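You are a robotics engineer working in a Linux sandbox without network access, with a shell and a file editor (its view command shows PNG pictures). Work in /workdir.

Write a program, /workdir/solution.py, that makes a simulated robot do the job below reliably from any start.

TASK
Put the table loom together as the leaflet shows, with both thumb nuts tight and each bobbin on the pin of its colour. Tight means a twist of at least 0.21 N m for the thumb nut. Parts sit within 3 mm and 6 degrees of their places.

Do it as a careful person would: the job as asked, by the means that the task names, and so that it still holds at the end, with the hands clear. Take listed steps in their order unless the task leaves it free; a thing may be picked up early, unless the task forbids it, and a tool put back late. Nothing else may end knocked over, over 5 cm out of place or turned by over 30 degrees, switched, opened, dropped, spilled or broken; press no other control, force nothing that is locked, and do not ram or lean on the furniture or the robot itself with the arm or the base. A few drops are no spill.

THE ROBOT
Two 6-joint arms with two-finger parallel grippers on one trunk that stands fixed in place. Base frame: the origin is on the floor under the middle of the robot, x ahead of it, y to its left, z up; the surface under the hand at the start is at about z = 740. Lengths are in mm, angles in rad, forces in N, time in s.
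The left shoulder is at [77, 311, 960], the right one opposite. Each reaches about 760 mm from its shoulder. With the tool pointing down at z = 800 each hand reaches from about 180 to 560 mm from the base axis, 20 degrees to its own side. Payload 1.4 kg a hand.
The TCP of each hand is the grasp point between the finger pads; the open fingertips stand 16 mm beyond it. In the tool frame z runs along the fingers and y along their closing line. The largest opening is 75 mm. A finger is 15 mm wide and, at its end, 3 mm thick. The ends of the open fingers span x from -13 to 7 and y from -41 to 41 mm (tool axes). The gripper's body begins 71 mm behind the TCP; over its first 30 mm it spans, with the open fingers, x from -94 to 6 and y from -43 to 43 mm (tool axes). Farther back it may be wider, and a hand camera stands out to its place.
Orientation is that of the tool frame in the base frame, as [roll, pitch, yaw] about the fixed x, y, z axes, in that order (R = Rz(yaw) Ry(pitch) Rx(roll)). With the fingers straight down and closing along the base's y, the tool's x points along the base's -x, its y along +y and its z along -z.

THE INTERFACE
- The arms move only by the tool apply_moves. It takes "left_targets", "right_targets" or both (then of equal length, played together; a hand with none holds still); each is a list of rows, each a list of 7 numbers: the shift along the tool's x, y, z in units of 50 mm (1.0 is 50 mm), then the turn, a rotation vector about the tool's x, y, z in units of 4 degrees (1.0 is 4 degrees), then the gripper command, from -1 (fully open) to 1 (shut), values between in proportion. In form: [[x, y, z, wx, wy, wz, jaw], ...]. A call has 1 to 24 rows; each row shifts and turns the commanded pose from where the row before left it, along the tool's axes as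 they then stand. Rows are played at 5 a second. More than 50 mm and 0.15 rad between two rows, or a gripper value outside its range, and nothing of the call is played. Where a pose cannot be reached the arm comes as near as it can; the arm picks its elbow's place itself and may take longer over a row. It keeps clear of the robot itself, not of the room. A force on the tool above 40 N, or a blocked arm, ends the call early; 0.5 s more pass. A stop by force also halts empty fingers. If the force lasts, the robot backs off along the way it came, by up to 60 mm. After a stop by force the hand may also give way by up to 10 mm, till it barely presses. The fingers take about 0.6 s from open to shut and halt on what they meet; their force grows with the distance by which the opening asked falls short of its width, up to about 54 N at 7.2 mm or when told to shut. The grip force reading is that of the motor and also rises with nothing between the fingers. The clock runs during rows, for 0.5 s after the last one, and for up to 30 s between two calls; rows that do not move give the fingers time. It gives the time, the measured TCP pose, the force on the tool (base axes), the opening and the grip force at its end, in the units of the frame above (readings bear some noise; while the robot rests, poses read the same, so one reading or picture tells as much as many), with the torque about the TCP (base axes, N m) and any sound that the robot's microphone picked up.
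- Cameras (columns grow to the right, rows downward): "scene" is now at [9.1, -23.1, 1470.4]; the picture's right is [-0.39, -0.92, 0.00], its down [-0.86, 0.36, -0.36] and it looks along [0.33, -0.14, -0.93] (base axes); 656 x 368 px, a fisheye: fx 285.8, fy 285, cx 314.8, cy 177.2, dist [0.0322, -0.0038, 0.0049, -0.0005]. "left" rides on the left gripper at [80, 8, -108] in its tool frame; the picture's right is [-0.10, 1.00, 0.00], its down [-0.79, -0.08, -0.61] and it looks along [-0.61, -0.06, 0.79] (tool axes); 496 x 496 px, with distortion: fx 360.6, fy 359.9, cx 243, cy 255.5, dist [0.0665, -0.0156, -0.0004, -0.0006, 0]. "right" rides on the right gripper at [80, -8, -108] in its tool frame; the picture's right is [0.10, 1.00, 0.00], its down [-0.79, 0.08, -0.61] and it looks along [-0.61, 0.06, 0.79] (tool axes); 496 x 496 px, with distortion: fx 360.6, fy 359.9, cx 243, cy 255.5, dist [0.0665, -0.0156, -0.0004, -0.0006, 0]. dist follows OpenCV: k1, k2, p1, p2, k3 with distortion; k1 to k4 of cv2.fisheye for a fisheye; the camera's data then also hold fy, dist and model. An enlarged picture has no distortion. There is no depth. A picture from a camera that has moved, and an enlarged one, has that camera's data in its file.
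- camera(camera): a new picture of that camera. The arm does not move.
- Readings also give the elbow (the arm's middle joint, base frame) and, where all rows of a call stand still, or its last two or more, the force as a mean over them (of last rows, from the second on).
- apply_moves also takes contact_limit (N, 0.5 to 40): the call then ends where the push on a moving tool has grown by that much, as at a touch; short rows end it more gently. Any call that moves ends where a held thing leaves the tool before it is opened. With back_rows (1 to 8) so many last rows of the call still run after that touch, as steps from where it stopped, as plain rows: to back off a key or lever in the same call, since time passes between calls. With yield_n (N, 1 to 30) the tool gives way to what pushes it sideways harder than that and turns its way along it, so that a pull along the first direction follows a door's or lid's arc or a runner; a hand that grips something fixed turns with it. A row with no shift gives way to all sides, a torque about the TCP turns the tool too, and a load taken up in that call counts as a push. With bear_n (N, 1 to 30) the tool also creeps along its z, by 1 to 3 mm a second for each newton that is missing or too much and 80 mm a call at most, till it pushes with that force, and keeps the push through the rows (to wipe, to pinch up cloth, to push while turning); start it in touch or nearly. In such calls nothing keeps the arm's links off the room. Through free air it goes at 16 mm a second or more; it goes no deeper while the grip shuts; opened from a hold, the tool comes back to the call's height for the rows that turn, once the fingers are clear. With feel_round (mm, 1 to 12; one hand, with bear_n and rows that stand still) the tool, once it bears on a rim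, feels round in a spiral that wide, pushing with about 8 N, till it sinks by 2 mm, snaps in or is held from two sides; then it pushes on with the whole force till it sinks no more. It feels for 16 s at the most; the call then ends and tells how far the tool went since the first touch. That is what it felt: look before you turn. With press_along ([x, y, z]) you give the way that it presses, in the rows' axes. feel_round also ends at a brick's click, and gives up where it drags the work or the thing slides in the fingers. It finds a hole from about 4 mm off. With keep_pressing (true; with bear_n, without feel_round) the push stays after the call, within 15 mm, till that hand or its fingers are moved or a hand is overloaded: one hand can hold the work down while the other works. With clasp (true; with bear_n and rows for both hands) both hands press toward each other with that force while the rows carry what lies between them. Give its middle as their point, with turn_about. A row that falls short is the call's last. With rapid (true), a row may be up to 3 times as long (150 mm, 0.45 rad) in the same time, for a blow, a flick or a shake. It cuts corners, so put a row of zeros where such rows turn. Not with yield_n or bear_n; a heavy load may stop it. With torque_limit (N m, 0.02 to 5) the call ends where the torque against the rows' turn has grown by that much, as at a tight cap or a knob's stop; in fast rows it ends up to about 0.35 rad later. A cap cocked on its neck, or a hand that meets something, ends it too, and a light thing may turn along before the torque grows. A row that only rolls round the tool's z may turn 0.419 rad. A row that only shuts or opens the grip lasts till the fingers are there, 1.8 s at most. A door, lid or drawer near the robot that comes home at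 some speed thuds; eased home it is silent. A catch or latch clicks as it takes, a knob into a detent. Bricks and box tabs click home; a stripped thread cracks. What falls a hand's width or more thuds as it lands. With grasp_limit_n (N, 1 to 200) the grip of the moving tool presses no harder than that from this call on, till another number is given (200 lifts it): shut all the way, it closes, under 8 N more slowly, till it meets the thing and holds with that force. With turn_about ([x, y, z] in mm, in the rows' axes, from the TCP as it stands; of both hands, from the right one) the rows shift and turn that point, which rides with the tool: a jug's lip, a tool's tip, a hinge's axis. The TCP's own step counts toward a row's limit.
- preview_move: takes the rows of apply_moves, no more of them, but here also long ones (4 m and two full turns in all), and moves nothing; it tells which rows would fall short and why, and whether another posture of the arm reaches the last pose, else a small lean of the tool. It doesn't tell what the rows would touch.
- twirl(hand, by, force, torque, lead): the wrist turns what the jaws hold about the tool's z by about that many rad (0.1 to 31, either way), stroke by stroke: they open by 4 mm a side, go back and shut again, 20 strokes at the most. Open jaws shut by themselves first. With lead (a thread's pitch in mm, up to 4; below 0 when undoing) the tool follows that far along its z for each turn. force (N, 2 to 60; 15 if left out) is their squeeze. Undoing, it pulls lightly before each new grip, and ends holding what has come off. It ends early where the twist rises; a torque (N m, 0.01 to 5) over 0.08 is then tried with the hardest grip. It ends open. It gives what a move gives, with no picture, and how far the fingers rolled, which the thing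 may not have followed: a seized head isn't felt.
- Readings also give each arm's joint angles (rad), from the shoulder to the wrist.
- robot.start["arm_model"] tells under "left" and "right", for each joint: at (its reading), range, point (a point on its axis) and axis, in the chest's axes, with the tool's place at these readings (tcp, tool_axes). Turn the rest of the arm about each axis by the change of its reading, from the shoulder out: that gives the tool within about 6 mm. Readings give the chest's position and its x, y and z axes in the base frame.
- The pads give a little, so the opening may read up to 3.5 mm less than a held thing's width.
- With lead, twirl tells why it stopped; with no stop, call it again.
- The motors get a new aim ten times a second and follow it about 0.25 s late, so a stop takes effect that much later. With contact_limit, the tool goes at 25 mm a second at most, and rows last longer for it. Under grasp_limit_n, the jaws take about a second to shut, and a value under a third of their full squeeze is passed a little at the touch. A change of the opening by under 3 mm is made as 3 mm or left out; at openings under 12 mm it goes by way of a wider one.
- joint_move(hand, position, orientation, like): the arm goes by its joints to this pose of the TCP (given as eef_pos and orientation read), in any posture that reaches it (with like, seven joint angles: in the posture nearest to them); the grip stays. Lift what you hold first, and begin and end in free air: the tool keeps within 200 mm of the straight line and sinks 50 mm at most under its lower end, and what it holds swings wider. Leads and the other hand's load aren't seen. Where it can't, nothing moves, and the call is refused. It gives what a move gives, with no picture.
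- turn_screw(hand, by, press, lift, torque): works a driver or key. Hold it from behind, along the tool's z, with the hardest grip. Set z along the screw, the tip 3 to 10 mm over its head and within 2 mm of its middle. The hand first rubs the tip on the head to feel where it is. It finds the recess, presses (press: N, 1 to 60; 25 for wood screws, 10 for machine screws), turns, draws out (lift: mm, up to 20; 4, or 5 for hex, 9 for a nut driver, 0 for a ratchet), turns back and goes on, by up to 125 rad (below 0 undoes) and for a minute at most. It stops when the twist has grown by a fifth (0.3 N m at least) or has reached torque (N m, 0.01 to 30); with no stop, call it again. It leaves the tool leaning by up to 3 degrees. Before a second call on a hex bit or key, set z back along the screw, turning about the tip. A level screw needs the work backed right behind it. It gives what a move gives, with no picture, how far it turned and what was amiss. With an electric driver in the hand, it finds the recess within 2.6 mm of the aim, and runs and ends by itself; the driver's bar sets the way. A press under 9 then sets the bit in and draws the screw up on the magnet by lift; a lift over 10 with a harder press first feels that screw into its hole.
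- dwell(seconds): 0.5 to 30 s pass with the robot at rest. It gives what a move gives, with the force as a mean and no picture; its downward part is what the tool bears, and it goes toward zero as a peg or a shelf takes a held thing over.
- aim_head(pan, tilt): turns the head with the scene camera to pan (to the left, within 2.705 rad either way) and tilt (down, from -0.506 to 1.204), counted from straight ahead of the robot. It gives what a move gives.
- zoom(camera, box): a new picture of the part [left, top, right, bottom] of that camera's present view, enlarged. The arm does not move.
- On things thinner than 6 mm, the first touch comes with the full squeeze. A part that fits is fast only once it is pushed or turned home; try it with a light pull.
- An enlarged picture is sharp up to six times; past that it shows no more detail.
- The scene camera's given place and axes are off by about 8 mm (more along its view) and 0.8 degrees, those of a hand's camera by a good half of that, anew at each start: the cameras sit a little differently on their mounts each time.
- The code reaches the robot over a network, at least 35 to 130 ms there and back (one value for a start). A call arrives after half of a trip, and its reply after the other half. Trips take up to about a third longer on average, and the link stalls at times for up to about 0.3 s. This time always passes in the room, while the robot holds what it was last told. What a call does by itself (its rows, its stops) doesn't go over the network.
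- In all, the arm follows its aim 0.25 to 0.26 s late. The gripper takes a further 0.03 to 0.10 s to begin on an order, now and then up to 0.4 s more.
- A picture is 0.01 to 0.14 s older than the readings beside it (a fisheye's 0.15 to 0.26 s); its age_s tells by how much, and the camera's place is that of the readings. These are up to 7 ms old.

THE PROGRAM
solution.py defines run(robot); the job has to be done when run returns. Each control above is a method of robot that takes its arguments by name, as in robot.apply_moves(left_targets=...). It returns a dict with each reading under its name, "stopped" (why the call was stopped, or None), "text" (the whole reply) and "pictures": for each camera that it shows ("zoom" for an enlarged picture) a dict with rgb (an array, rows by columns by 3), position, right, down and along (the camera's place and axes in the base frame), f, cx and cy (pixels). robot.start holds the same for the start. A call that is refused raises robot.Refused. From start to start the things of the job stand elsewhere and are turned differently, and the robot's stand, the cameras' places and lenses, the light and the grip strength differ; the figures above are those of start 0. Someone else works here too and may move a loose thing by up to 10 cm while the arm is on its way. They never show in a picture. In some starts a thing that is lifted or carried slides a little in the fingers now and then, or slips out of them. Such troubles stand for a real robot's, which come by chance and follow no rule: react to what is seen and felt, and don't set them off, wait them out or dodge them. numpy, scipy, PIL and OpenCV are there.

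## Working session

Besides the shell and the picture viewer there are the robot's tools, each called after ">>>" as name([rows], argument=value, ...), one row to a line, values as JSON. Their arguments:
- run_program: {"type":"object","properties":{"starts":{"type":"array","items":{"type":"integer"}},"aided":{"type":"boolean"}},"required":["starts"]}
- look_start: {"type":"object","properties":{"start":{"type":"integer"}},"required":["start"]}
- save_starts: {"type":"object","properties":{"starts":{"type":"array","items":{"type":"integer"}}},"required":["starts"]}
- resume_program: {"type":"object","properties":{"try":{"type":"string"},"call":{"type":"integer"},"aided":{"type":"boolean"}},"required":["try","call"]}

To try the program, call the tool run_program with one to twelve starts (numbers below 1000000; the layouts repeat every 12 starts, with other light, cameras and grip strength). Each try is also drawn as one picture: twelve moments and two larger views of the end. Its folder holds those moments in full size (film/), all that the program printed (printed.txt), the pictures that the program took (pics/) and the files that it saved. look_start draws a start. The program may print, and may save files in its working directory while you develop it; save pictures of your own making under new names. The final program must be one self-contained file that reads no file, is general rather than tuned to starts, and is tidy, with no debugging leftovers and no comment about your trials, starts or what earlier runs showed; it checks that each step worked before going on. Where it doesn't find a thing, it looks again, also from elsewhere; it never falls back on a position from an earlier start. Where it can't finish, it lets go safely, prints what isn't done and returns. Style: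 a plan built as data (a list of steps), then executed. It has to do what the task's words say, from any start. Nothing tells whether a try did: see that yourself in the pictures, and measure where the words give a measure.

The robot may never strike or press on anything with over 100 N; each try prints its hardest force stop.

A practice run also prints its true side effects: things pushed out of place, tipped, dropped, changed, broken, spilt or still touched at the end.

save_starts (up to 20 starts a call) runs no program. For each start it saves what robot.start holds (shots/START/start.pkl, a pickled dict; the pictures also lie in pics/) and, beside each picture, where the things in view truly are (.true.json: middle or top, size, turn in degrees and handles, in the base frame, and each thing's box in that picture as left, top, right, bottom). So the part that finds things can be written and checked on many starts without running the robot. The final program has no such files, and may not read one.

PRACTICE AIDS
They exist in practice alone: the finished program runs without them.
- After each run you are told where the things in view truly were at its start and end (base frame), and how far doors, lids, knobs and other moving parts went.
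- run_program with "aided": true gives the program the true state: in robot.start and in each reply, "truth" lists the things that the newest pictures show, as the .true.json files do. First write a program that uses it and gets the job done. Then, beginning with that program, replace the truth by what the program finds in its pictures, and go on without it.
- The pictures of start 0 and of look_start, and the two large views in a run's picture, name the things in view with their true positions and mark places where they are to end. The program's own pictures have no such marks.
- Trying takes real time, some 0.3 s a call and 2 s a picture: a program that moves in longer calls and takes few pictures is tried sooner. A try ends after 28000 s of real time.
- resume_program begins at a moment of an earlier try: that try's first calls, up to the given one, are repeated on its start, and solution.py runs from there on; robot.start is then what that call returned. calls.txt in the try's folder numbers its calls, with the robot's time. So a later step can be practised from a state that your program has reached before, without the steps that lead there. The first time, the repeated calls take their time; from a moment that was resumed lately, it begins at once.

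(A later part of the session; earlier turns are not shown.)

>>> run_program(starts=[120,121,122,123,124,125,126,127,128,129,130,131])

```text
start 120: the program ran to its end; ended at 1422 s after 979 calls; force stops 0; side effects: none; picture: runs/041_start120/film.png
truly, at the start (base frame, mm): loom side middle [560.0, 295.0, 797.0], turned -90.0 degrees; top rail middle [560.0, 195.0, 750.0], turned -90.0 degrees; loom side middle [560.0, 245.0, 797.0], turned -90.0 degrees; top rail middle [560.0, 145.0, 750.0], turned -90.0 degrees; kilim roller middle [585.0, -322.0, 760.0], turned -91.0 degrees; warp roller middle [648.0, -323.0, 760.0], turned -91.0 degrees; slatted heddle middle [560.0, 95.0, 803.0], turned 0.0 degrees; weaving comb middle [483.0, -411.0, 790.0], turned -1.0 degrees; red bobbin middle [519.0, -353.0, 766.0], turned -91.0 degrees; blue bobbin middle [521.0, -229.0, 766.0], turned -91.0 degrees; yellow bobbin middle [520.0, -291.0, 766.0], turned -91.0 degrees; thumb nut middle [458.0, -261.0, 751.0], turned 89.0 degrees; thumb nut middle [458.0, -326.0, 751.0], turned 89.0 degrees; red yarn tray middle [554.0, -322.0, 747.0], turned -91.0 degrees; orange napkin middle [619.0, -567.0, 758.0], its own corners [[627.0, -548.0, 741.0], [721.0, -593.0, 741.0], [531.0, -557.0, 780.0], [483.0, -553.0, 741.0]], 22% lying open; yellow t-shirt middle [635.0, 434.0, 775.0], its own corners (two of the hem, then the upper outer ends) [[656.0, 344.0, 754.0], [669.0, 429.0, 742.0], [707.0, 504.0, 741.0], [545.0, 395.0, 744.0]], the middle of its top edge [594.0, 520.0, 744.0], 22% lying open
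truly, at the end (base frame, mm): loom side middle [610.0, 5.0, 801.0], turned -90.0 degrees; top rail middle [610.0, 5.0, 838.0], turned -90.0 degrees; loom side middle [610.0, -145.0, 801.0], turned -90.0 degrees; top rail middle [610.0, -145.0, 838.0], turned -90.0 degrees; kilim roller middle [551.0, -70.0, 818.0], turned -90.0 degrees; warp roller middle [670.0, -70.0, 818.0], turned -90.0 degrees; slatted heddle middle [610.0, -71.0, 807.0], turned -90.0 degrees; weaving comb middle [485.0, -134.0, 794.0], turned 90.0 degrees; red bobbin middle [485.0, 7.0, 784.0], turned -51.0 degrees; blue bobbin middle [485.0, -35.0, 784.0], turned -41.0 degrees; yellow bobbin middle [484.0, -76.0, 784.0], turned -71.0 degrees; thumb nut middle [610.0, -145.0, 851.0], turned 173.0 degrees; thumb nut middle [610.0, 5.0, 851.0], turned 92.0 degrees; red yarn tray middle [554.0, -322.0, 747.0], turned -91.0 degrees; red frame tray middle [560.0, 195.0, 747.0], turned -90.0 degrees; yellow t-shirt middle [635.0, 434.0, 775.0], its own corners (two of the hem, then the upper outer ends) [[656.0, 344.0, 754.0], [669.0, 429.0, 742.0], [707.0, 504.0, 741.0], [545.0, 395.0, 744.0]], the middle of its top edge [594.0, 520.0, 744.0], 22% lying open
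The loom is put together.

start 121: the program ran to its end; ended at 1438 s after 917 calls; force stops 0; side effects: none; picture: runs/041_start121/film.png
truly, at the start (base frame, mm): loom side middle [560.0, 295.0, 797.0], turned -90.0 degrees; top rail middle [560.0, 195.0, 750.0], turned -90.0 degrees; loom side middle [560.0, 245.0, 797.0], turned -90.0 degrees; top rail middle [560.0, 145.0, 750.0], turned -90.0 degrees; kilim roller middle [585.0, -340.0, 760.0], turned -91.0 degrees; warp roller middle [648.0, -342.0, 760.0], turned -91.0 degrees; slatted heddle middle [560.0, 95.0, 803.0], turned 0.0 degrees; weaving comb middle [483.0, -429.0, 790.0], turned -1.0 degrees; red bobbin middle [520.0, -371.0, 766.0], turned -91.0 degrees; blue bobbin middle [522.0, -247.0, 766.0], turned -91.0 degrees; yellow bobbin middle [508.0, -325.0, 766.0], turned -81.0 degrees; thumb nut middle [459.0, -278.0, 751.0], turned 89.0 degrees; thumb nut middle [458.0, -343.0, 751.0], turned 89.0 degrees; red yarn tray middle [554.0, -340.0, 747.0], turned -91.0 degrees; yellow t-shirt middle [635.0, 434.0, 775.0], its own corners (two of the hem, then the upper outer ends) [[656.0, 344.0, 754.0], [669.0, 429.0, 742.0], [707.0, 504.0, 741.0], [545.0, 395.0, 744.0]], the middle of its top edge [594.0, 520.0, 744.0], 22% lying open; orange napkin middle [619.0, -567.0, 758.0], its own corners [[627.0, -548.0, 741.0], [721.0, -593.0, 741.0], [531.0, -557.0, 780.0], [483.0, -553.0, 741.0]], 22% lying open
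truly, at the end (base frame, mm): loom side middle [610.0, 5.0, 801.0], turned -90.0 degrees; top rail middle [610.0, 5.0, 838.0], turned -90.0 degrees; loom side middle [610.0, -145.0, 801.0], turned -90.0 degrees; top rail middle [610.0, -145.0, 838.0], turned -91.0 degrees; kilim roller middle [551.0, -69.0, 818.0], turned -90.0 degrees; warp roller middle [670.0, -70.0, 818.0], turned -90.0 degrees; slatted heddle middle [610.0, -70.0, 807.0], turned -90.0 degrees; weaving comb middle [485.0, -133.0, 794.0], turned 90.0 degrees; red bobbin middle [485.0, 9.0, 784.0], turned -60.0 degrees; blue bobbin middle [484.0, -34.0, 784.0], turned -65.0 degrees; yellow bobbin middle [485.0, -76.0, 784.0], turned -23.0 degrees; thumb nut middle [610.0, -145.0, 851.0], turned 172.0 degrees; thumb nut middle [610.0, 5.0, 851.0], turned 176.0 degrees; red yarn tray middle [556.0, -340.0, 747.0], turned -91.0 degrees; red frame tray middle [560.0, 195.0, 747.0], turned -90.0 degrees; yellow t-shirt middle [635.0, 434.0, 775.0], its own corners (two of the hem, then the upper outer ends) [[656.0, 344.0, 754.0], [669.0, 429.0, 742.0], [707.0, 504.0, 741.0], [545.0, 395.0, 744.0]], the middle of its top edge [594.0, 520.0, 744.0], 22% lying open
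The loom is put together.

start 122: the program ran to its end; ended at 1489 s after 993 calls; force stops 0; side effects: none; picture: runs/041_start122/film.png
truly, at the start (base frame, mm): loom side middle [560.0, 295.0, 797.0], turned -90.0 degrees; top rail middle [560.0, 195.0, 750.0], turned -90.0 degrees; loom side middle [560.0, 245.0, 797.0], turned -90.0 degrees; top rail middle [560.0, 145.0, 750.0], turned -90.0 degrees; kilim roller middle [581.0, -336.0, 760.0], turned -88.0 degrees; warp roller middle [644.0, -334.0, 760.0], turned -88.0 degrees; slatted heddle middle [560.0, 95.0, 803.0], turned 0.0 degrees; weaving comb middle [482.0, -429.0, 790.0], turned 2.0 degrees; red bobbin middle [534.0, -390.0, 766.0], turned 97.0 degrees; blue bobbin middle [513.0, -246.0, 766.0], turned -88.0 degrees; yellow bobbin middle [524.0, -327.0, 766.0], turned 145.0 degrees; thumb nut middle [452.0, -280.0, 751.0], turned 92.0 degrees; thumb nut middle [454.0, -345.0, 751.0], turned 92.0 degrees; red yarn tray middle [550.0, -337.0, 747.0], turned -88.0 degrees; yellow t-shirt middle [635.0, 434.0, 775.0], its own corners (two of the hem, then the upper outer ends) [[656.0, 344.0, 754.0], [669.0, 429.0, 742.0], [707.0, 504.0, 741.0], [545.0, 395.0, 744.0]], the middle of its top edge [594.0, 520.0, 744.0], 22% lying open; orange napkin middle [619.0, -567.0, 758.0], its own corners [[627.0, -548.0, 741.0], [721.0, -593.0, 741.0], [531.0, -557.0, 780.0], [483.0, -553.0, 741.0]], 22% lying open
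truly, at the end (base frame, mm): loom side middle [610.0, 5.0, 801.0], turned -90.0 degrees; top rail middle [610.0, 5.0, 838.0], turned -90.0 degrees; loom side middle [610.0, -145.0, 801.0], turned -90.0 degrees; top rail middle [610.0, -145.0, 838.0], turned -89.0 degrees; kilim roller middle [551.0, -70.0, 818.0], turned -90.0 degrees; warp roller middle [670.0, -70.0, 818.0], turned -90.0 degrees; slatted heddle middle [610.0, -71.0, 807.0], turned -90.0 degrees; weaving comb middle [485.0, -134.0, 794.0], turned 90.0 degrees; red bobbin middle [485.0, 8.0, 784.0], turned 135.0 degrees; blue bobbin middle [484.0, -34.0, 784.0], turned -39.0 degrees; yellow bobbin middle [484.0, -76.0, 784.0], turned 166.0 degrees; thumb nut middle [610.0, -145.0, 851.0], turned 91.0 degrees; thumb nut middle [610.0, 5.0, 851.0], turned 94.0 degrees; red yarn tray middle [550.0, -337.0, 747.0], turned -88.0 degrees; red frame tray middle [560.0, 195.0, 747.0], turned -90.0 degrees; yellow t-shirt middle [635.0, 434.0, 775.0], its own corners (two of the hem, then the upper outer ends) [[656.0, 344.0, 754.0], [669.0, 429.0, 742.0], [707.0, 504.0, 741.0], [545.0, 395.0, 744.0]], the middle of its top edge [594.0, 520.0, 744.0], 22% lying open
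Setback: the nut is not seen
The loom is put together.

start 123: the program ran to its end; ended at 1680 s after 1186 calls; force stops 0; side effects: none; picture: runs/041_start123/film.png
truly, at the start (base frame, mm): top rail middle [560.0, 295.0, 750.0], turned -90.0 degrees; loom side middle [560.0, 345.0, 797.0], turned -90.0 degrees; top rail middle [560.0, 245.0, 750.0], turned -90.0 degrees; kilim roller middle [591.0, -235.0, 760.0], turned -90.0 degrees; warp roller middle [654.0, -235.0, 760.0], turned -90.0 degrees; slatted heddle middle [560.0, 195.0, 803.0], turned 0.0 degrees; weaving comb middle [490.0, -325.0, 790.0], turned 0.0 degrees; red bobbin middle [526.0, -267.0, 766.0], turned -90.0 degrees; blue bobbin middle [526.0, -143.0, 766.0], turned -90.0 degrees; yellow bobbin middle [541.0, -200.0, 766.0], turned 29.0 degrees; thumb nut middle [464.0, -175.0, 751.0], turned 90.0 degrees; thumb nut middle [464.0, -240.0, 751.0], turned 90.0 degrees; red frame tray middle [560.0, 295.0, 747.0], turned -90.0 degrees; orange napkin middle [619.0, -467.0, 758.0], its own corners [[627.0, -448.0, 741.0], [721.0, -493.0, 741.0], [531.0, -457.0, 780.0], [483.0, -453.0, 741.0]], 22% lying open; loom board middle [585.0, 30.0, 766.0], turned -90.0 degrees; red yarn tray middle [560.0, -235.0, 747.0], turned -90.0 degrees
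truly, at the end (base frame, mm): loom side middle [610.0, 105.0, 801.0], turned -90.0 degrees; top rail middle [609.0, 105.0, 838.0], turned -90.0 degrees; loom side middle [610.0, -45.0, 801.0], turned -90.0 degrees; top rail middle [610.0, -45.0, 838.0], turned 90.0 degrees; kilim roller middle [551.0, 29.0, 818.0], turned -90.0 degrees; warp roller middle [670.0, 30.0, 818.0], turned -90.0 degrees; slatted heddle middle [610.0, 29.0, 807.0], turned -90.0 degrees; weaving comb middle [485.0, -34.0, 794.0], turned 90.0 degrees; red bobbin middle [485.0, 108.0, 784.0], turned -67.0 degrees; blue bobbin middle [485.0, 65.0, 784.0], turned -131.0 degrees; yellow bobbin middle [485.0, 24.0, 784.0], turned 62.0 degrees; thumb nut middle [610.0, -45.0, 851.0], turned 64.0 degrees; thumb nut middle [610.0, 105.0, 851.0], turned 63.0 degrees; red frame tray middle [560.0, 295.0, 747.0], turned -90.0 degrees; red yarn tray middle [563.0, -235.0, 747.0], turned -90.0 degrees; orange napkin middle [619.0, -467.0, 758.0], its own corners [[627.0, -448.0, 741.0], [721.0, -493.0, 741.0], [531.0, -457.0, 780.0], [483.0, -453.0, 741.0]], 22% lying open
Setback: the rail does not go in
Setback: stopped in row 7 (right hand): the held thing left the tool; the commanded pose is now the measured one
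The loom is put together.

start 124: the program ran to its end; ended at 1296 s after 888 calls; force stops 0; side effects: none; picture: runs/041_start124/film.png
truly, at the start (base frame, mm): loom side middle [560.0, 245.0, 797.0], turned -90.0 degrees; top rail middle [560.0, 145.0, 750.0], turned -90.0 degrees; loom side middle [560.0, 195.0, 797.0], turned -90.0 degrees; top rail middle [560.0, 95.0, 750.0], turned -90.0 degrees; kilim roller middle [587.0, -381.0, 760.0], turned -90.0 degrees; warp roller middle [650.0, -381.0, 760.0], turned -90.0 degrees; slatted heddle middle [560.0, 45.0, 803.0], turned 0.0 degrees; weaving comb middle [486.0, -471.0, 790.0], turned 0.0 degrees; red bobbin middle [540.0, -395.0, 766.0], turned -179.0 degrees; blue bobbin middle [523.0, -289.0, 766.0], turned -90.0 degrees; yellow bobbin middle [522.0, -351.0, 766.0], turned -90.0 degrees; thumb nut middle [461.0, -321.0, 751.0], turned 90.0 degrees; thumb nut middle [460.0, -386.0, 751.0], turned 90.0 degrees; red yarn tray middle [556.0, -381.0, 747.0], turned -90.0 degrees; yellow t-shirt middle [635.0, 384.0, 775.0], its own corners (two of the hem, then the upper outer ends) [[656.0, 294.0, 754.0], [669.0, 379.0, 742.0], [707.0, 454.0, 741.0], [545.0, 345.0, 744.0]], the middle of its top edge [594.0, 470.0, 744.0], 22% lying open; orange napkin middle [619.0, -617.0, 758.0], its own corners [[627.0, -598.0, 741.0], [721.0, -643.0, 741.0], [531.0, -607.0, 780.0], [483.0, -603.0, 741.0]], 22% lying open
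truly, at the end (base frame, mm): loom side middle [610.0, -45.0, 801.0], turned -90.0 degrees; top rail middle [611.0, -45.0, 838.0], turned -90.0 degrees; loom side middle [610.0, -196.0, 801.0], turned -90.0 degrees; top rail middle [609.0, -196.0, 838.0], turned -90.0 degrees; kilim roller middle [550.0, -121.0, 818.0], turned -90.0 degrees; warp roller middle [669.0, -121.0, 818.0], turned -90.0 degrees; slatted heddle middle [610.0, -121.0, 807.0], turned -90.0 degrees; weaving comb middle [485.0, -184.0, 794.0], turned 90.0 degrees; red bobbin middle [484.0, -42.0, 784.0], turned -148.0 degrees; blue bobbin middle [484.0, -84.0, 784.0], turned -20.0 degrees; yellow bobbin middle [484.0, -126.0, 784.0], turned -30.0 degrees; thumb nut middle [610.0, -196.0, 851.0], turned 99.0 degrees; thumb nut middle [610.0, -45.0, 851.0], turned 93.0 degrees; red yarn tray middle [557.0, -381.0, 747.0], turned -90.0 degrees; yellow t-shirt middle [635.0, 384.0, 775.0], its own corners (two of the hem, then the upper outer ends) [[656.0, 294.0, 754.0], [669.0, 379.0, 742.0], [707.0, 454.0, 741.0], [545.0, 345.0, 744.0]], the middle of its top edge [594.0, 470.0, 744.0], 22% lying open; red frame tray middle [560.0, 147.0, 747.0], turned -90.0 degrees
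Setback: stopped in row 1 (right hand): the held thing left the tool; the commanded pose is now the measured one
The loom is put together.

start 125: the program ran to its end; ended at 1643 s after 1167 calls; force stops 0; side effects: none; picture: runs/041_start125/film.png
truly, at the start (base frame, mm): loom side middle [549.0, 237.0, 797.0], turned -86.0 degrees; top rail middle [555.0, 138.0, 750.0], turned -86.0 degrees; loom side middle [552.0, 188.0, 797.0], turned -86.0 degrees; top rail middle [558.0, 88.0, 750.0], turned -86.0 degrees; kilim roller middle [584.0, -376.0, 760.0], turned -87.0 degrees; warp roller middle [647.0, -373.0, 760.0], turned -87.0 degrees; slatted heddle middle [561.0, 38.0, 803.0], turned 4.0 degrees; weaving comb middle [487.0, -471.0, 790.0], turned 3.0 degrees; red bobbin middle [521.0, -411.0, 766.0], turned -87.0 degrees; blue bobbin middle [515.0, -287.0, 766.0], turned -87.0 degrees; yellow bobbin middle [518.0, -349.0, 766.0], turned -87.0 degrees; thumb nut middle [454.0, -322.0, 751.0], turned 93.0 degrees; thumb nut middle [457.0, -387.0, 751.0], turned 93.0 degrees; red yarn tray middle [553.0, -378.0, 747.0], turned -87.0 degrees; yellow t-shirt middle [635.0, 384.0, 775.0], its own corners (two of the hem, then the upper outer ends) [[656.0, 294.0, 754.0], [669.0, 379.0, 742.0], [707.0, 454.0, 741.0], [545.0, 345.0, 744.0]], the middle of its top edge [594.0, 470.0, 744.0], 22% lying open
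truly, at the end (base frame, mm): loom side middle [610.0, -45.0, 801.0], turned -90.0 degrees; top rail middle [610.0, -45.0, 838.0], turned -90.0 degrees; loom side middle [610.0, -195.0, 801.0], turned -90.0 degrees; top rail middle [611.0, -196.0, 838.0], turned -90.0 degrees; kilim roller middle [551.0, -120.0, 818.0], turned -90.0 degrees; warp roller middle [670.0, -120.0, 818.0], turned 90.0 degrees; slatted heddle middle [610.0, -121.0, 807.0], turned -90.0 degrees; weaving comb middle [485.0, -184.0, 794.0], turned 91.0 degrees; red bobbin middle [484.0, -42.0, 784.0], turned -58.0 degrees; blue bobbin middle [484.0, -84.0, 784.0], turned -17.0 degrees; yellow bobbin middle [484.0, -127.0, 784.0], turned -68.0 degrees; thumb nut middle [610.0, -195.0, 851.0], turned 97.0 degrees; thumb nut middle [610.0, -45.0, 851.0], turned 88.0 degrees; red yarn tray middle [553.0, -378.0, 747.0], turned -87.0 degrees; yellow t-shirt middle [635.0, 384.0, 775.0], its own corners (two of the hem, then the upper outer ends) [[656.0, 294.0, 754.0], [669.0, 379.0, 742.0], [707.0, 454.0, 741.0], [545.0, 345.0, 744.0]], the middle of its top edge [594.0, 470.0, 744.0], 22% lying open; red frame tray middle [553.0, 138.0, 747.0], turned -84.0 degrees
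Setback: the left side does not sit in its place
Setback: stopped in row 4 (left hand): the held thing left the tool; the commanded pose is now the measured one
The loom is put together.

start 126: the program ran to its end; ended at 1098 s after 729 calls; force stops 0; side effects: none; picture: runs/041_start126/film.png
truly, at the start (base frame, mm): loom side middle [560.0, 395.0, 797.0], turned -90.0 degrees; top rail middle [560.0, 295.0, 750.0], turned -90.0 degrees; loom side middle [560.0, 345.0, 797.0], turned -90.0 degrees; top rail middle [560.0, 245.0, 750.0], turned -90.0 degrees; kilim roller middle [580.0, -235.0, 760.0], turned -91.0 degrees; warp roller middle [643.0, -236.0, 760.0], turned -91.0 degrees; slatted heddle middle [560.0, 195.0, 803.0], turned 0.0 degrees; weaving comb middle [478.0, -324.0, 790.0], turned -1.0 degrees; red bobbin middle [515.0, -266.0, 766.0], turned -91.0 degrees; blue bobbin middle [517.0, -142.0, 766.0], turned -91.0 degrees; yellow bobbin middle [516.0, -204.0, 766.0], turned -91.0 degrees; thumb nut middle [454.0, -173.0, 751.0], turned 89.0 degrees; thumb nut middle [453.0, -238.0, 751.0], turned 89.0 degrees; red frame tray middle [560.0, 295.0, 747.0], turned -90.0 degrees; orange napkin middle [619.0, -467.0, 758.0], its own corners [[628.0, -448.0, 741.0], [721.0, -492.0, 741.0], [531.0, -457.0, 780.0], [483.0, -453.0, 741.0]], 22% lying open; red yarn tray middle [550.0, -235.0, 747.0], turned -91.0 degrees
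truly, at the end (base frame, mm): loom side middle [610.0, 105.0, 801.0], turned -90.0 degrees; top rail middle [610.0, 105.0, 838.0], turned -90.0 degrees; loom side middle [610.0, -45.0, 801.0], turned -90.0 degrees; top rail middle [610.0, -45.0, 838.0], turned -89.0 degrees; kilim roller middle [551.0, 31.0, 818.0], turned -90.0 degrees; warp roller middle [670.0, 31.0, 818.0], turned -90.0 degrees; slatted heddle middle [610.0, 30.0, 807.0], turned -90.0 degrees; weaving comb middle [478.0, -324.0, 790.0], turned -1.0 degrees; red bobbin middle [515.0, -266.0, 766.0], turned -91.0 degrees; blue bobbin middle [517.0, -142.0, 766.0], turned -91.0 degrees; yellow bobbin middle [516.0, -204.0, 766.0], turned -91.0 degrees; thumb nut middle [610.0, -45.0, 851.0], turned 143.0 degrees; thumb nut middle [610.0, 105.0, 857.0], turned -38.0 degrees; red frame tray middle [560.0, 295.0, 747.0], turned -90.0 degrees; red yarn tray middle [550.0, -235.0, 747.0], turned -91.0 degrees; orange napkin middle [619.0, -467.0, 758.0], its own corners [[628.0, -448.0, 741.0], [721.0, -492.0, 741.0], [531.0, -457.0, 780.0], [483.0, -453.0, 741.0]], 22% lying open
Setback: stopped in row 4 (left hand): the held thing left the tool; the commanded pose is now the measured one
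Setback: stopped in row 4 (left hand): the held thing left the tool; the commanded pose is now the measured one
Setback: stopped in row 6 (left hand): the held thing left the tool; the commanded pose is now the measured one
Setback: stopped in row 4 (left hand): the held thing left the tool; the commanded pose is now the measured one
Setback: stopped in row 3 (left hand): the held thing left the tool; the commanded pose is now the measured one
Setback: stopped in row 6 (left hand): the held thing left the tool; the commanded pose is now the measured one
Setback: stopped in row 4 (left hand): the held thing left the tool; the commanded pose is now the measured one
Setback: stopped in row 1 (left hand): the held thing left the tool; the commanded pose is now the measured one
Setback: stopped in row 4 (left hand): the held thing left the tool; the commanded pose is now the measured one
Not done: tighten the left nut, fit the yellow bobbin, fit the blue bobbin, fit the red bobbin, fit the comb, centre the warp roller, centre the kilim roller, centre the heddle

start 127: the program ran to its end; ended at 1548 s after 1103 calls; force stops 0; side effects: none; picture: runs/041_start127/film.png
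truly, at the start (base frame, mm): loom side middle [560.0, 295.0, 797.0], turned -90.0 degrees; top rail middle [560.0, 195.0, 750.0], turned -90.0 degrees; loom side middle [560.0, 245.0, 797.0], turned -90.0 degrees; top rail middle [560.0, 145.0, 750.0], turned -90.0 degrees; kilim roller middle [598.0, -336.0, 760.0], turned -88.0 degrees; warp roller middle [661.0, -334.0, 760.0], turned -88.0 degrees; slatted heddle middle [560.0, 95.0, 803.0], turned 0.0 degrees; weaving comb middle [500.0, -429.0, 790.0], turned 2.0 degrees; red bobbin middle [523.0, -369.0, 766.0], turned -167.0 degrees; blue bobbin middle [530.0, -246.0, 766.0], turned -88.0 degrees; yellow bobbin middle [532.0, -308.0, 766.0], turned -88.0 degrees; thumb nut middle [469.0, -280.0, 751.0], turned 92.0 degrees; thumb nut middle [471.0, -345.0, 751.0], turned 92.0 degrees; red yarn tray middle [567.0, -337.0, 747.0], turned -88.0 degrees; yellow t-shirt middle [635.0, 434.0, 775.0], its own corners (two of the hem, then the upper outer ends) [[656.0, 344.0, 754.0], [669.0, 429.0, 742.0], [707.0, 504.0, 741.0], [545.0, 395.0, 744.0]], the middle of its top edge [594.0, 520.0, 744.0], 22% lying open; orange napkin middle [619.0, -567.0, 758.0], its own corners [[627.0, -548.0, 741.0], [721.0, -593.0, 741.0], [531.0, -557.0, 780.0], [483.0, -553.0, 741.0]], 22% lying open
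truly, at the end (base frame, mm): loom side middle [610.0, 5.0, 801.0], turned -90.0 degrees; top rail middle [610.0, 5.0, 838.0], turned -90.0 degrees; loom side middle [611.0, -145.0, 801.0], turned -90.0 degrees; top rail middle [611.0, -145.0, 838.0], turned -89.0 degrees; kilim roller middle [551.0, -70.0, 818.0], turned -90.0 degrees; warp roller middle [671.0, -70.0, 818.0], turned -90.0 degrees; slatted heddle middle [611.0, -71.0, 807.0], turned -90.0 degrees; weaving comb middle [486.0, -135.0, 794.0], turned 90.0 degrees; red bobbin middle [485.0, 7.0, 784.0], turned -137.0 degrees; blue bobbin middle [485.0, -35.0, 784.0], turned -37.0 degrees; yellow bobbin middle [485.0, -77.0, 784.0], turned -48.0 degrees; thumb nut middle [611.0, -145.0, 851.0], turned -178.0 degrees; thumb nut middle [610.0, 5.0, 851.0], turned 77.0 degrees; red yarn tray middle [571.0, -337.0, 747.0], turned -88.0 degrees; red frame tray middle [560.0, 195.0, 747.0], turned -90.0 degrees; yellow t-shirt middle [635.0, 434.0, 775.0], its own corners (two of the hem, then the upper outer ends) [[656.0, 344.0, 754.0], [669.0, 429.0, 742.0], [707.0, 504.0, 741.0], [545.0, 395.0, 744.0]], the middle of its top edge [594.0, 520.0, 744.0], 22% lying open
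Setback: the bobbin nearby is not seen
Setback: the heddle is not seen
The loom is put together.

start 128: the program ran to its end; ended at 1502 s after 962 calls; force stops 0; side effects: none; picture: runs/041_start128/film.png
truly, at the start (base frame, mm): loom side middle [560.0, 295.0, 797.0], turned -90.0 degrees; top rail middle [560.0, 195.0, 750.0], turned -90.0 degrees; loom side middle [560.0, 245.0, 797.0], turned -90.0 degrees; top rail middle [560.0, 145.0, 750.0], turned -90.0 degrees; kilim roller middle [596.0, -325.0, 760.0], turned -92.0 degrees; warp roller middle [659.0, -328.0, 760.0], turned -92.0 degrees; slatted heddle middle [560.0, 95.0, 803.0], turned 0.0 degrees; weaving comb middle [492.0, -411.0, 790.0], turned -2.0 degrees; red bobbin middle [530.0, -354.0, 766.0], turned -92.0 degrees; blue bobbin middle [535.0, -231.0, 766.0], turned -92.0 degrees; yellow bobbin middle [533.0, -292.0, 766.0], turned -92.0 degrees; thumb nut middle [472.0, -260.0, 751.0], turned 88.0 degrees; thumb nut middle [469.0, -325.0, 751.0], turned 88.0 degrees; red frame tray middle [560.0, 195.0, 747.0], turned -90.0 degrees; red yarn tray middle [566.0, -324.0, 747.0], turned -92.0 degrees; orange napkin middle [619.0, -567.0, 758.0], its own corners [[627.0, -548.0, 741.0], [721.0, -593.0, 741.0], [531.0, -557.0, 780.0], [483.0, -553.0, 741.0]], 22% lying open
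truly, at the end (base frame, mm): loom side middle [610.0, 5.0, 801.0], turned -90.0 degrees; top rail middle [611.0, 6.0, 838.0], turned -90.0 degrees; loom side middle [610.0, -145.0, 801.0], turned -90.0 degrees; top rail middle [609.0, -146.0, 838.0], turned -90.0 degrees; kilim roller middle [550.0, -70.0, 818.0], turned -91.0 degrees; warp roller middle [670.0, -71.0, 818.0], turned -90.0 degrees; slatted heddle middle [610.0, -70.0, 807.0], turned -90.0 degrees; weaving comb middle [485.0, -134.0, 794.0], turned 90.0 degrees; red bobbin middle [485.0, 8.0, 784.0], turned -56.0 degrees; blue bobbin middle [484.0, -34.0, 784.0], turned -32.0 degrees; yellow bobbin middle [484.0, -76.0, 784.0], turned -73.0 degrees; thumb nut middle [610.0, -145.0, 851.0], turned 167.0 degrees; thumb nut middle [610.0, 5.0, 851.0], turned 87.0 degrees; red yarn tray middle [565.0, -324.0, 747.0], turned -92.0 degrees; red frame tray middle [560.0, 195.0, 747.0], turned -90.0 degrees; yellow t-shirt middle [635.0, 434.0, 775.0], its own corners (two of the hem, then the upper outer ends) [[656.0, 344.0, 754.0], [669.0, 429.0, 742.0], [707.0, 504.0, 741.0], [545.0, 395.0, 744.0]], the middle of its top edge [594.0, 520.0, 744.0], 22% lying open
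The loom is put together.

start 129: the program ran to its end; ended at 1396 s after 958 calls; force stops 0; side effects: none; picture: runs/041_start129/film.png
truly, at the start (base frame, mm): loom side middle [560.0, 395.0, 797.0], turned -90.0 degrees; top rail middle [560.0, 295.0, 750.0], turned -90.0 degrees; loom side middle [560.0, 345.0, 797.0], turned -90.0 degrees; top rail middle [560.0, 245.0, 750.0], turned -90.0 degrees; kilim roller middle [591.0, -235.0, 760.0], turned -90.0 degrees; warp roller middle [654.0, -235.0, 760.0], turned -90.0 degrees; slatted heddle middle [560.0, 195.0, 803.0], turned 0.0 degrees; weaving comb middle [490.0, -325.0, 790.0], turned 0.0 degrees; red bobbin middle [526.0, -267.0, 766.0], turned -90.0 degrees; blue bobbin middle [526.0, -143.0, 766.0], turned -90.0 degrees; yellow bobbin middle [513.0, -210.0, 766.0], turned 85.0 degrees; thumb nut middle [464.0, -175.0, 751.0], turned 90.0 degrees; thumb nut middle [464.0, -240.0, 751.0], turned 90.0 degrees; orange napkin middle [619.0, -467.0, 758.0], its own corners [[627.0, -448.0, 741.0], [721.0, -493.0, 741.0], [531.0, -457.0, 780.0], [483.0, -453.0, 741.0]], 22% lying open; red yarn tray middle [560.0, -235.0, 747.0], turned -90.0 degrees
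truly, at the end (base frame, mm): loom side middle [610.0, 105.0, 801.0], turned -90.0 degrees; top rail middle [610.0, 105.0, 838.0], turned -91.0 degrees; loom side middle [609.0, -45.0, 801.0], turned -90.0 degrees; top rail middle [609.0, -46.0, 838.0], turned -90.0 degrees; kilim roller middle [550.0, 31.0, 818.0], turned -90.0 degrees; warp roller middle [670.0, 30.0, 818.0], turned -90.0 degrees; slatted heddle middle [610.0, 29.0, 807.0], turned -90.0 degrees; weaving comb middle [485.0, -34.0, 794.0], turned 90.0 degrees; red bobbin middle [485.0, 108.0, 784.0], turned -69.0 degrees; blue bobbin middle [485.0, 66.0, 784.0], turned -90.0 degrees; yellow bobbin middle [484.0, 24.0, 784.0], turned 135.0 degrees; thumb nut middle [609.0, -45.0, 851.0], turned 155.0 degrees; thumb nut middle [610.0, 105.0, 851.0], turned 37.0 degrees; red frame tray middle [560.0, 295.0, 747.0], turned -90.0 degrees; red yarn tray middle [561.0, -235.0, 747.0], turned -90.0 degrees; orange napkin middle [619.0, -467.0, 758.0], its own corners [[627.0, -448.0, 741.0], [721.0, -493.0, 741.0], [531.0, -457.0, 780.0], [483.0, -453.0, 741.0]], 22% lying open
The loom is put together.

start 130: the program ran to its end; ended at 1466 s after 1017 calls; force stops 0; side effects: none; picture: runs/041_start130/film.png
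truly, at the start (base frame, mm): loom side middle [560.0, 345.0, 797.0], turned -90.0 degrees; top rail middle [560.0, 245.0, 750.0], turned -90.0 degrees; loom side middle [560.0, 295.0, 797.0], turned -90.0 degrees; top rail middle [560.0, 195.0, 750.0], turned -90.0 degrees; kilim roller middle [602.0, -291.0, 760.0], turned -91.0 degrees; warp roller middle [665.0, -292.0, 760.0], turned -91.0 degrees; slatted heddle middle [560.0, 145.0, 803.0], turned 0.0 degrees; weaving comb middle [499.0, -379.0, 790.0], turned -1.0 degrees; red bobbin middle [536.0, -322.0, 766.0], turned -91.0 degrees; blue bobbin middle [539.0, -198.0, 766.0], turned -91.0 degrees; yellow bobbin middle [538.0, -260.0, 766.0], turned -91.0 degrees; thumb nut middle [476.0, -229.0, 751.0], turned 89.0 degrees; thumb nut middle [475.0, -294.0, 751.0], turned 89.0 degrees; red yarn tray middle [571.0, -290.0, 747.0], turned -91.0 degrees; yellow t-shirt middle [635.0, 484.0, 775.0], its own corners (two of the hem, then the upper outer ends) [[656.0, 394.0, 754.0], [669.0, 479.0, 742.0], [707.0, 554.0, 741.0], [545.0, 445.0, 744.0]], the middle of its top edge [594.0, 570.0, 744.0], 22% lying open; orange napkin middle [619.0, -517.0, 758.0], its own corners [[627.0, -498.0, 741.0], [721.0, -543.0, 741.0], [531.0, -507.0, 780.0], [483.0, -503.0, 741.0]], 22% lying open
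truly, at the end (base frame, mm): loom side middle [610.0, 55.0, 801.0], turned -90.0 degrees; top rail middle [611.0, 55.0, 838.0], turned -90.0 degrees; loom side middle [610.0, -95.0, 801.0], turned -90.0 degrees; top rail middle [610.0, -95.0, 838.0], turned -90.0 degrees; kilim roller middle [550.0, -21.0, 818.0], turned -90.0 degrees; warp roller middle [670.0, -19.0, 818.0], turned -90.0 degrees; slatted heddle middle [610.0, -21.0, 807.0], turned -90.0 degrees; weaving comb middle [485.0, -84.0, 794.0], turned 90.0 degrees; red bobbin middle [485.0, 58.0, 784.0], turned -52.0 degrees; blue bobbin middle [485.0, 15.0, 784.0], turned -109.0 degrees; yellow bobbin middle [485.0, -26.0, 784.0], turned -61.0 degrees; thumb nut middle [610.0, -95.0, 851.0], turned 168.0 degrees; thumb nut middle [610.0, 55.0, 851.0], turned 86.0 degrees; red yarn tray middle [571.0, -290.0, 747.0], turned -91.0 degrees; red frame tray middle [560.0, 245.0, 747.0], turned -90.0 degrees; yellow t-shirt middle [635.0, 484.0, 775.0], its own corners (two of the hem, then the upper outer ends) [[656.0, 394.0, 754.0], [669.0, 479.0, 742.0], [707.0, 554.0, 741.0], [545.0, 445.0, 744.0]], the middle of its top edge [594.0, 570.0, 744.0], 22% lying open
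Setback: the bobbin is not seen
The loom is put together.

start 131: the program ran to its end; ended at 1369 s after 913 calls; force stops 0; side effects: none; picture: runs/041_start131/film.png
truly, at the start (base frame, mm): loom side middle [560.0, 295.0, 797.0], turned -90.0 degrees; top rail middle [560.0, 195.0, 750.0], turned -90.0 degrees; loom side middle [560.0, 245.0, 797.0], turned -90.0 degrees; top rail middle [560.0, 145.0, 750.0], turned -90.0 degrees; kilim roller middle [601.0, -331.0, 760.0], turned -90.0 degrees; warp roller middle [664.0, -331.0, 760.0], turned -90.0 degrees; slatted heddle middle [560.0, 95.0, 803.0], turned 0.0 degrees; weaving comb middle [500.0, -422.0, 790.0], turned 0.0 degrees; red bobbin middle [536.0, -363.0, 766.0], turned -90.0 degrees; blue bobbin middle [536.0, -239.0, 766.0], turned -90.0 degrees; yellow bobbin middle [536.0, -301.0, 766.0], turned -90.0 degrees; thumb nut middle [474.0, -272.0, 751.0], turned 90.0 degrees; thumb nut middle [474.0, -337.0, 751.0], turned 90.0 degrees; red frame tray middle [560.0, 195.0, 747.0], turned -90.0 degrees; red yarn tray middle [570.0, -331.0, 747.0], turned -90.0 degrees; loom board middle [585.0, -70.0, 766.0], turned -90.0 degrees
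truly, at the end (base frame, mm): loom side middle [611.0, 5.0, 801.0], turned -91.0 degrees; top rail middle [611.0, 5.0, 838.0], turned -90.0 degrees; loom side middle [610.0, -145.0, 801.0], turned -90.0 degrees; top rail middle [610.0, -145.0, 838.0], turned -90.0 degrees; kilim roller middle [551.0, -70.0, 818.0], turned -90.0 degrees; warp roller middle [671.0, -70.0, 818.0], turned -90.0 degrees; slatted heddle middle [610.0, -71.0, 807.0], turned -90.0 degrees; weaving comb middle [485.0, -134.0, 794.0], turned 90.0 degrees; red bobbin middle [485.0, 8.0, 784.0], turned -70.0 degrees; blue bobbin middle [485.0, -34.0, 784.0], turned -38.0 degrees; yellow bobbin middle [485.0, -76.0, 784.0], turned -70.0 degrees; thumb nut middle [610.0, -145.0, 851.0], turned 164.0 degrees; thumb nut middle [611.0, 5.0, 851.0], turned 173.0 degrees; red yarn tray middle [571.0, -331.0, 747.0], turned -90.0 degrees; red frame tray middle [560.0, 195.0, 747.0], turned -90.0 degrees; yellow t-shirt middle [635.0, 434.0, 775.0], its own corners (two of the hem, then the upper outer ends) [[656.0, 344.0, 754.0], [669.0, 429.0, 742.0], [707.0, 504.0, 741.0], [545.0, 395.0, 744.0]], the middle of its top edge [594.0, 520.0, 744.0], 22% lying open
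The loom is put together.
```

```bash
cd /workdir && cat src/75_nuts.py && ls runs/041_start126 && tail -n 130 runs/041_start126/calls.txt | cut -c1-220
```

```text
# ---------------------------------------------------------------------------
# Tightening a thumb nut, stroke by stroke
# ---------------------------------------------------------------------------

class Tightener:
    SEATED = SIDE_TOP + RAIL_HEIGHT
    ON_STUD = spread(0.5, (0.2, 0.2, 0.01))
    LIGHT_GRIP = 10                     # it slips before it can do harm
    FREE, TIGHT = 0.14, 0.38            # twists as read, with room for the joints' friction
    SPARE, ROOM = 21, 0.21              # the reach and the joints' way that a stroke leaves unused
    SWAY = 3.0                          # the room that the shutting fingers leave to the heddle, which is loose
    SHORT = 27 * DEG                    # a shorter stroke may be undone when the pads square the nut up
    BEAR = np.array([0, 0, -2.5, 0, 0, 0])

    def __init__(self, builder, nut):
        self.builder, self.bench, self.nut = builder, builder.bench, nut
        self.arm, self.grip, self.first, self.last = self.widest_stroke()
        self.width = nut.kind.widths[0]

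    def at(self, bearing, height=None):
        """The nut's pose on its stud, turned to a bearing."""
        x, y, z = self.nut.local[:3, 3]
        return self.nut.parent.world @ flat(x, y, z if height is None else height, bearing)

    def strokes(self, arm):
        """An arm's strokes: the worth, the grip and the bearings of each."""
        kind = self.nut.kind
        count, tools = len(kind.alike), self.at(0, self.SEATED) @ kind.alike[:, None] @ kind.grips
        heddle = [thing for thing in self.bench.things if thing.name == 'heddle']
        prices = np.max([self.builder.table(arm, self.nut, self.at(0, height), self.builder.PICK_SLACK, 24)
                         for height in (self.SEATED, self.nut.local[2, 3])], 0) + kind.prices
        for grip in np.flatnonzero(np.isfinite(prices).any(0)):
            spare, room, balls = arm.balls(tools[:, grip], kind.widths[grip])
            clear = clearance(balls, heddle)
            gains = 1 - prices[:, grip] / 12 - ((spare < self.SPARE) | (room < self.ROOM) | (clear < 1))
            for first in np.flatnonzero(np.isfinite(prices[:, grip])):
                steps = first - np.arange(count // 4)
                worth = np.cumsum(gains[steps]) - 2.2 * (clear[first] < self.SWAY)
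                yield worth.max(), kind.grips[grip], steps[:worth.argmax() + 1] * 2 * np.pi / count

    def widest_stroke(self):
        """The arm, its grip and the first and last bearing that get the most out of a stroke."""
        options = [(arm, *stroke) for arm in self.bench.arms for stroke in self.strokes(arm) if stroke[0] > 2]
        if not options:
            raise Setback('no hand can turn the nut')
        arm, _, grip, bearings = max(options, key=lambda each: (np.ptp(each[3]) > self.SHORT, each[1]))
        log('  stroke', round(_, 1), arm.name, len(bearings), desc(arm, self.at(bearings[0]) @ grip), '->', desc(arm, self.at(bearings[-1]) @ grip), (grip @ np.r_[PAD_MIDDLE, 1])[:3])  #DEV
        return arm, grip, bearings[0], bearings[-1]

    def path(self, first, last, step=0.135):
        bearings = np.linspace(first, last, 1 + int(np.ceil(abs(last - first) / step)))
        return [self.arm.calibration.aim(self.at(bearing) @ self.grip) for bearing in bearings[1:]]

    def twist(self):
        """The torque that the hand bears about the stud, in N m."""
        arm = self.arm
        return arm.torque[2] + np.cross(arm.hand.at - self.nut.at, arm.force)[2] / 1000

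    def stroke(self, bearing):
        """Grip lightly, turn from a bearing to the last one, let go and swing back."""
        arm = self.arm
        turn, back = [arm.aim] + self.path(bearing, self.last), self.path(self.last, self.first)
        openings = [0.0] * len(turn) + [self.width + 2 * self.builder.PICK_SLACK] * (1 + len(back))
        pushes = np.outer([0] + [1] * len(turn) + [0] * len(back), self.BEAR)
        self.builder.go(arm, turn + turn[-1:] + back, openings, pushes=pushes, squeeze=self.LIGHT_GRIP)
        if not arm.take_up_lag(most=4.5, share=0.5):
            log('  stroke lagged')  #DEV
            self.builder.withdraw(arm, self.nut)
            self.builder.straddle(arm, self.nut, self.grip, self.width)

    def firm_up(self, stalled):
        """Turn by small steps with the full grip while the twist rises or the nut stalls. True once it is tight."""
        arm, bearing = self.arm, self.first
        self.builder.go(arm, [arm.aim], 0.0)
        if abs(arm.width - self.width + 1) > 3.5:
            raise Setback('the grip missed')
        for count, bearing in enumerate(np.arange(self.first, self.last, -2.5 * DEG)[1:]):
            self.builder.go(arm, [arm.calibration.aim(self.at(bearing) @ self.grip)], pushes=self.BEAR)
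            log(f'    twist {self.twist():.2f} w {arm.width}')  #DEV
            if self.twist() > self.TIGHT:
                return True
            if count >= 2 and self.twist() < self.FREE and not stalled:
                break
        self.stroke(bearing)
        return False

    def tighten(self):
        arm, nut, builder = self.arm, self.nut, self.builder
        builder.set_watch(arm)
        nut.put(flat(0, 0, nut.local[2, 3], self.first), nut.parent)
        nut.cov = self.ON_STUD
        builder.straddle(arm, nut, self.grip, self.width)
        heights = []
        while len(heights) < 10 or heights[-1] < heights[-10] - 0.5:
            heights.append(nut.local[2, 3])
            log(f'  nut at {heights[-1] - self.SEATED:.2f}', truth_of(self.bench, nut))  #DEV
            stalled = len(heights) > 2 and heights[-3] - 0.3 < heights[-1] < self.SEATED + 1.5
            if (heights[-1] < self.SEATED + 0.5 or stalled) and self.firm_up(stalled):
                nut.checked = True
                return builder.withdraw(arm, nut)
            for _ in range(2 if heights[-1] < self.SEATED + 1 else 4):
                self.stroke(self.first)
            builder.sight(arm, nut, watched=True)
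        raise Setback('the nut does not go down')
calls.txt
film
film.png
pics
printed.txt
solution.py
600 915.1 s zoom
601 915.3 s zoom
602 915.5 s zoom
603 915.7 s zoom
604 916.7 s zoom
605 917.3 s zoom
606 925.0 s apply_moves
607 927.0 s apply_moves
608 927.2 s zoom
609 929.6 s apply_moves
610 929.8 s zoom
611 935.4 s apply_moves
612 939.1 s apply_moves
613 940.8 s apply_moves
614 942.5 s apply_moves
615 947.0 s apply_moves
616 947.2 s zoom
617 947.4 s zoom
618 947.5 s zoom
619 947.7 s zoom
620 948.0 s zoom
621 948.2 s zoom
622 948.4 s zoom
623 948.6 s zoom
624 949.5 s zoom
625 950.2 s zoom
626 956.1 s apply_moves
627 958.2 s apply_moves
628 958.3 s zoom
629 961.0 s apply_moves
630 961.1 s zoom
631 964.7 s apply_moves
632 966.4 s apply_moves
633 968.2 s apply_moves
634 971.5 s apply_moves
635 971.7 s zoom
636 971.9 s zoom
637 972.1 s zoom
638 972.3 s zoom
639 972.5 s zoom
640 972.7 s zoom
641 972.9 s zoom
642 973.1 s zoom
643 974.0 s zoom
644 974.7 s zoom
645 980.1 s apply_moves
646 982.1 s apply_moves
647 982.3 s zoom
648 984.8 s apply_moves
649 984.9 s zoom
650 988.7 s apply_moves
651 990.4 s apply_moves
652 992.1 s apply_moves
653 995.5 s apply_moves
654 995.8 s zoom
655 996.0 s zoom
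656 996.1 s zoom
657 996.3 s zoom
658 996.5 s zoom
659 996.7 s zoom
660 996.9 s zoom
661 997.1 s zoom
662 998.0 s zoom
663 998.7 s zoom
664 1006.2 s apply_moves
665 1008.3 s apply_moves
666 1008.4 s zoom
667 1010.9 s apply_moves
668 1011.0 s zoom
669 1015.3 s apply_moves
670 1017.2 s apply_moves
671 1018.8 s apply_moves
672 1023.4 s apply_moves
673 1023.5 s zoom
674 1023.7 s zoom
675 1023.8 s zoom
676 1024.1 s zoom
677 1024.3 s zoom
678 1024.5 s zoom
679 1024.7 s zoom
680 1024.9 s zoom
681 1025.9 s zoom
682 1026.5 s zoom
683 1032.7 s apply_moves
684 1034.7 s apply_moves
685 1034.8 s zoom
686 1037.3 s apply_moves
687 1037.5 s zoom
688 1041.4 s apply_moves
689 1043.1 s apply_moves
690 1044.8 s apply_moves
691 1048.1 s apply_moves
692 1048.3 s zoom
693 1048.5 s zoom
694 1048.7 s zoom
695 1049.0 s zoom
696 1049.2 s zoom
697 1049.3 s zoom
698 1049.5 s zoom
699 1049.8 s zoom
700 1050.8 s zoom
701 1051.5 s zoom
702 1057.6 s apply_moves
703 1059.6 s apply_moves
704 1059.8 s zoom
705 1062.3 s apply_moves
706 1062.4 s zoom
707 1066.4 s apply_moves
708 1068.1 s apply_moves
709 1069.6 s apply_moves
710 1073.7 s apply_moves
711 1073.8 s zoom
712 1074.0 s zoom
713 1074.3 s zoom
714 1074.5 s zoom
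715 1074.7 s zoom
716 1074.9 s zoom
717 1075.1 s zoom
718 1075.3 s zoom
719 1076.3 s zoom
720 1077.0 s zoom
721 1082.2 s apply_moves
722 1084.2 s apply_moves
723 1084.4 s zoom
724 1087.1 s apply_moves
725 1087.2 s zoom
726 1091.1 s apply_moves
727 1092.8 s apply_moves
728 1094.5 s apply_moves
729 1097.8 s apply_moves
```

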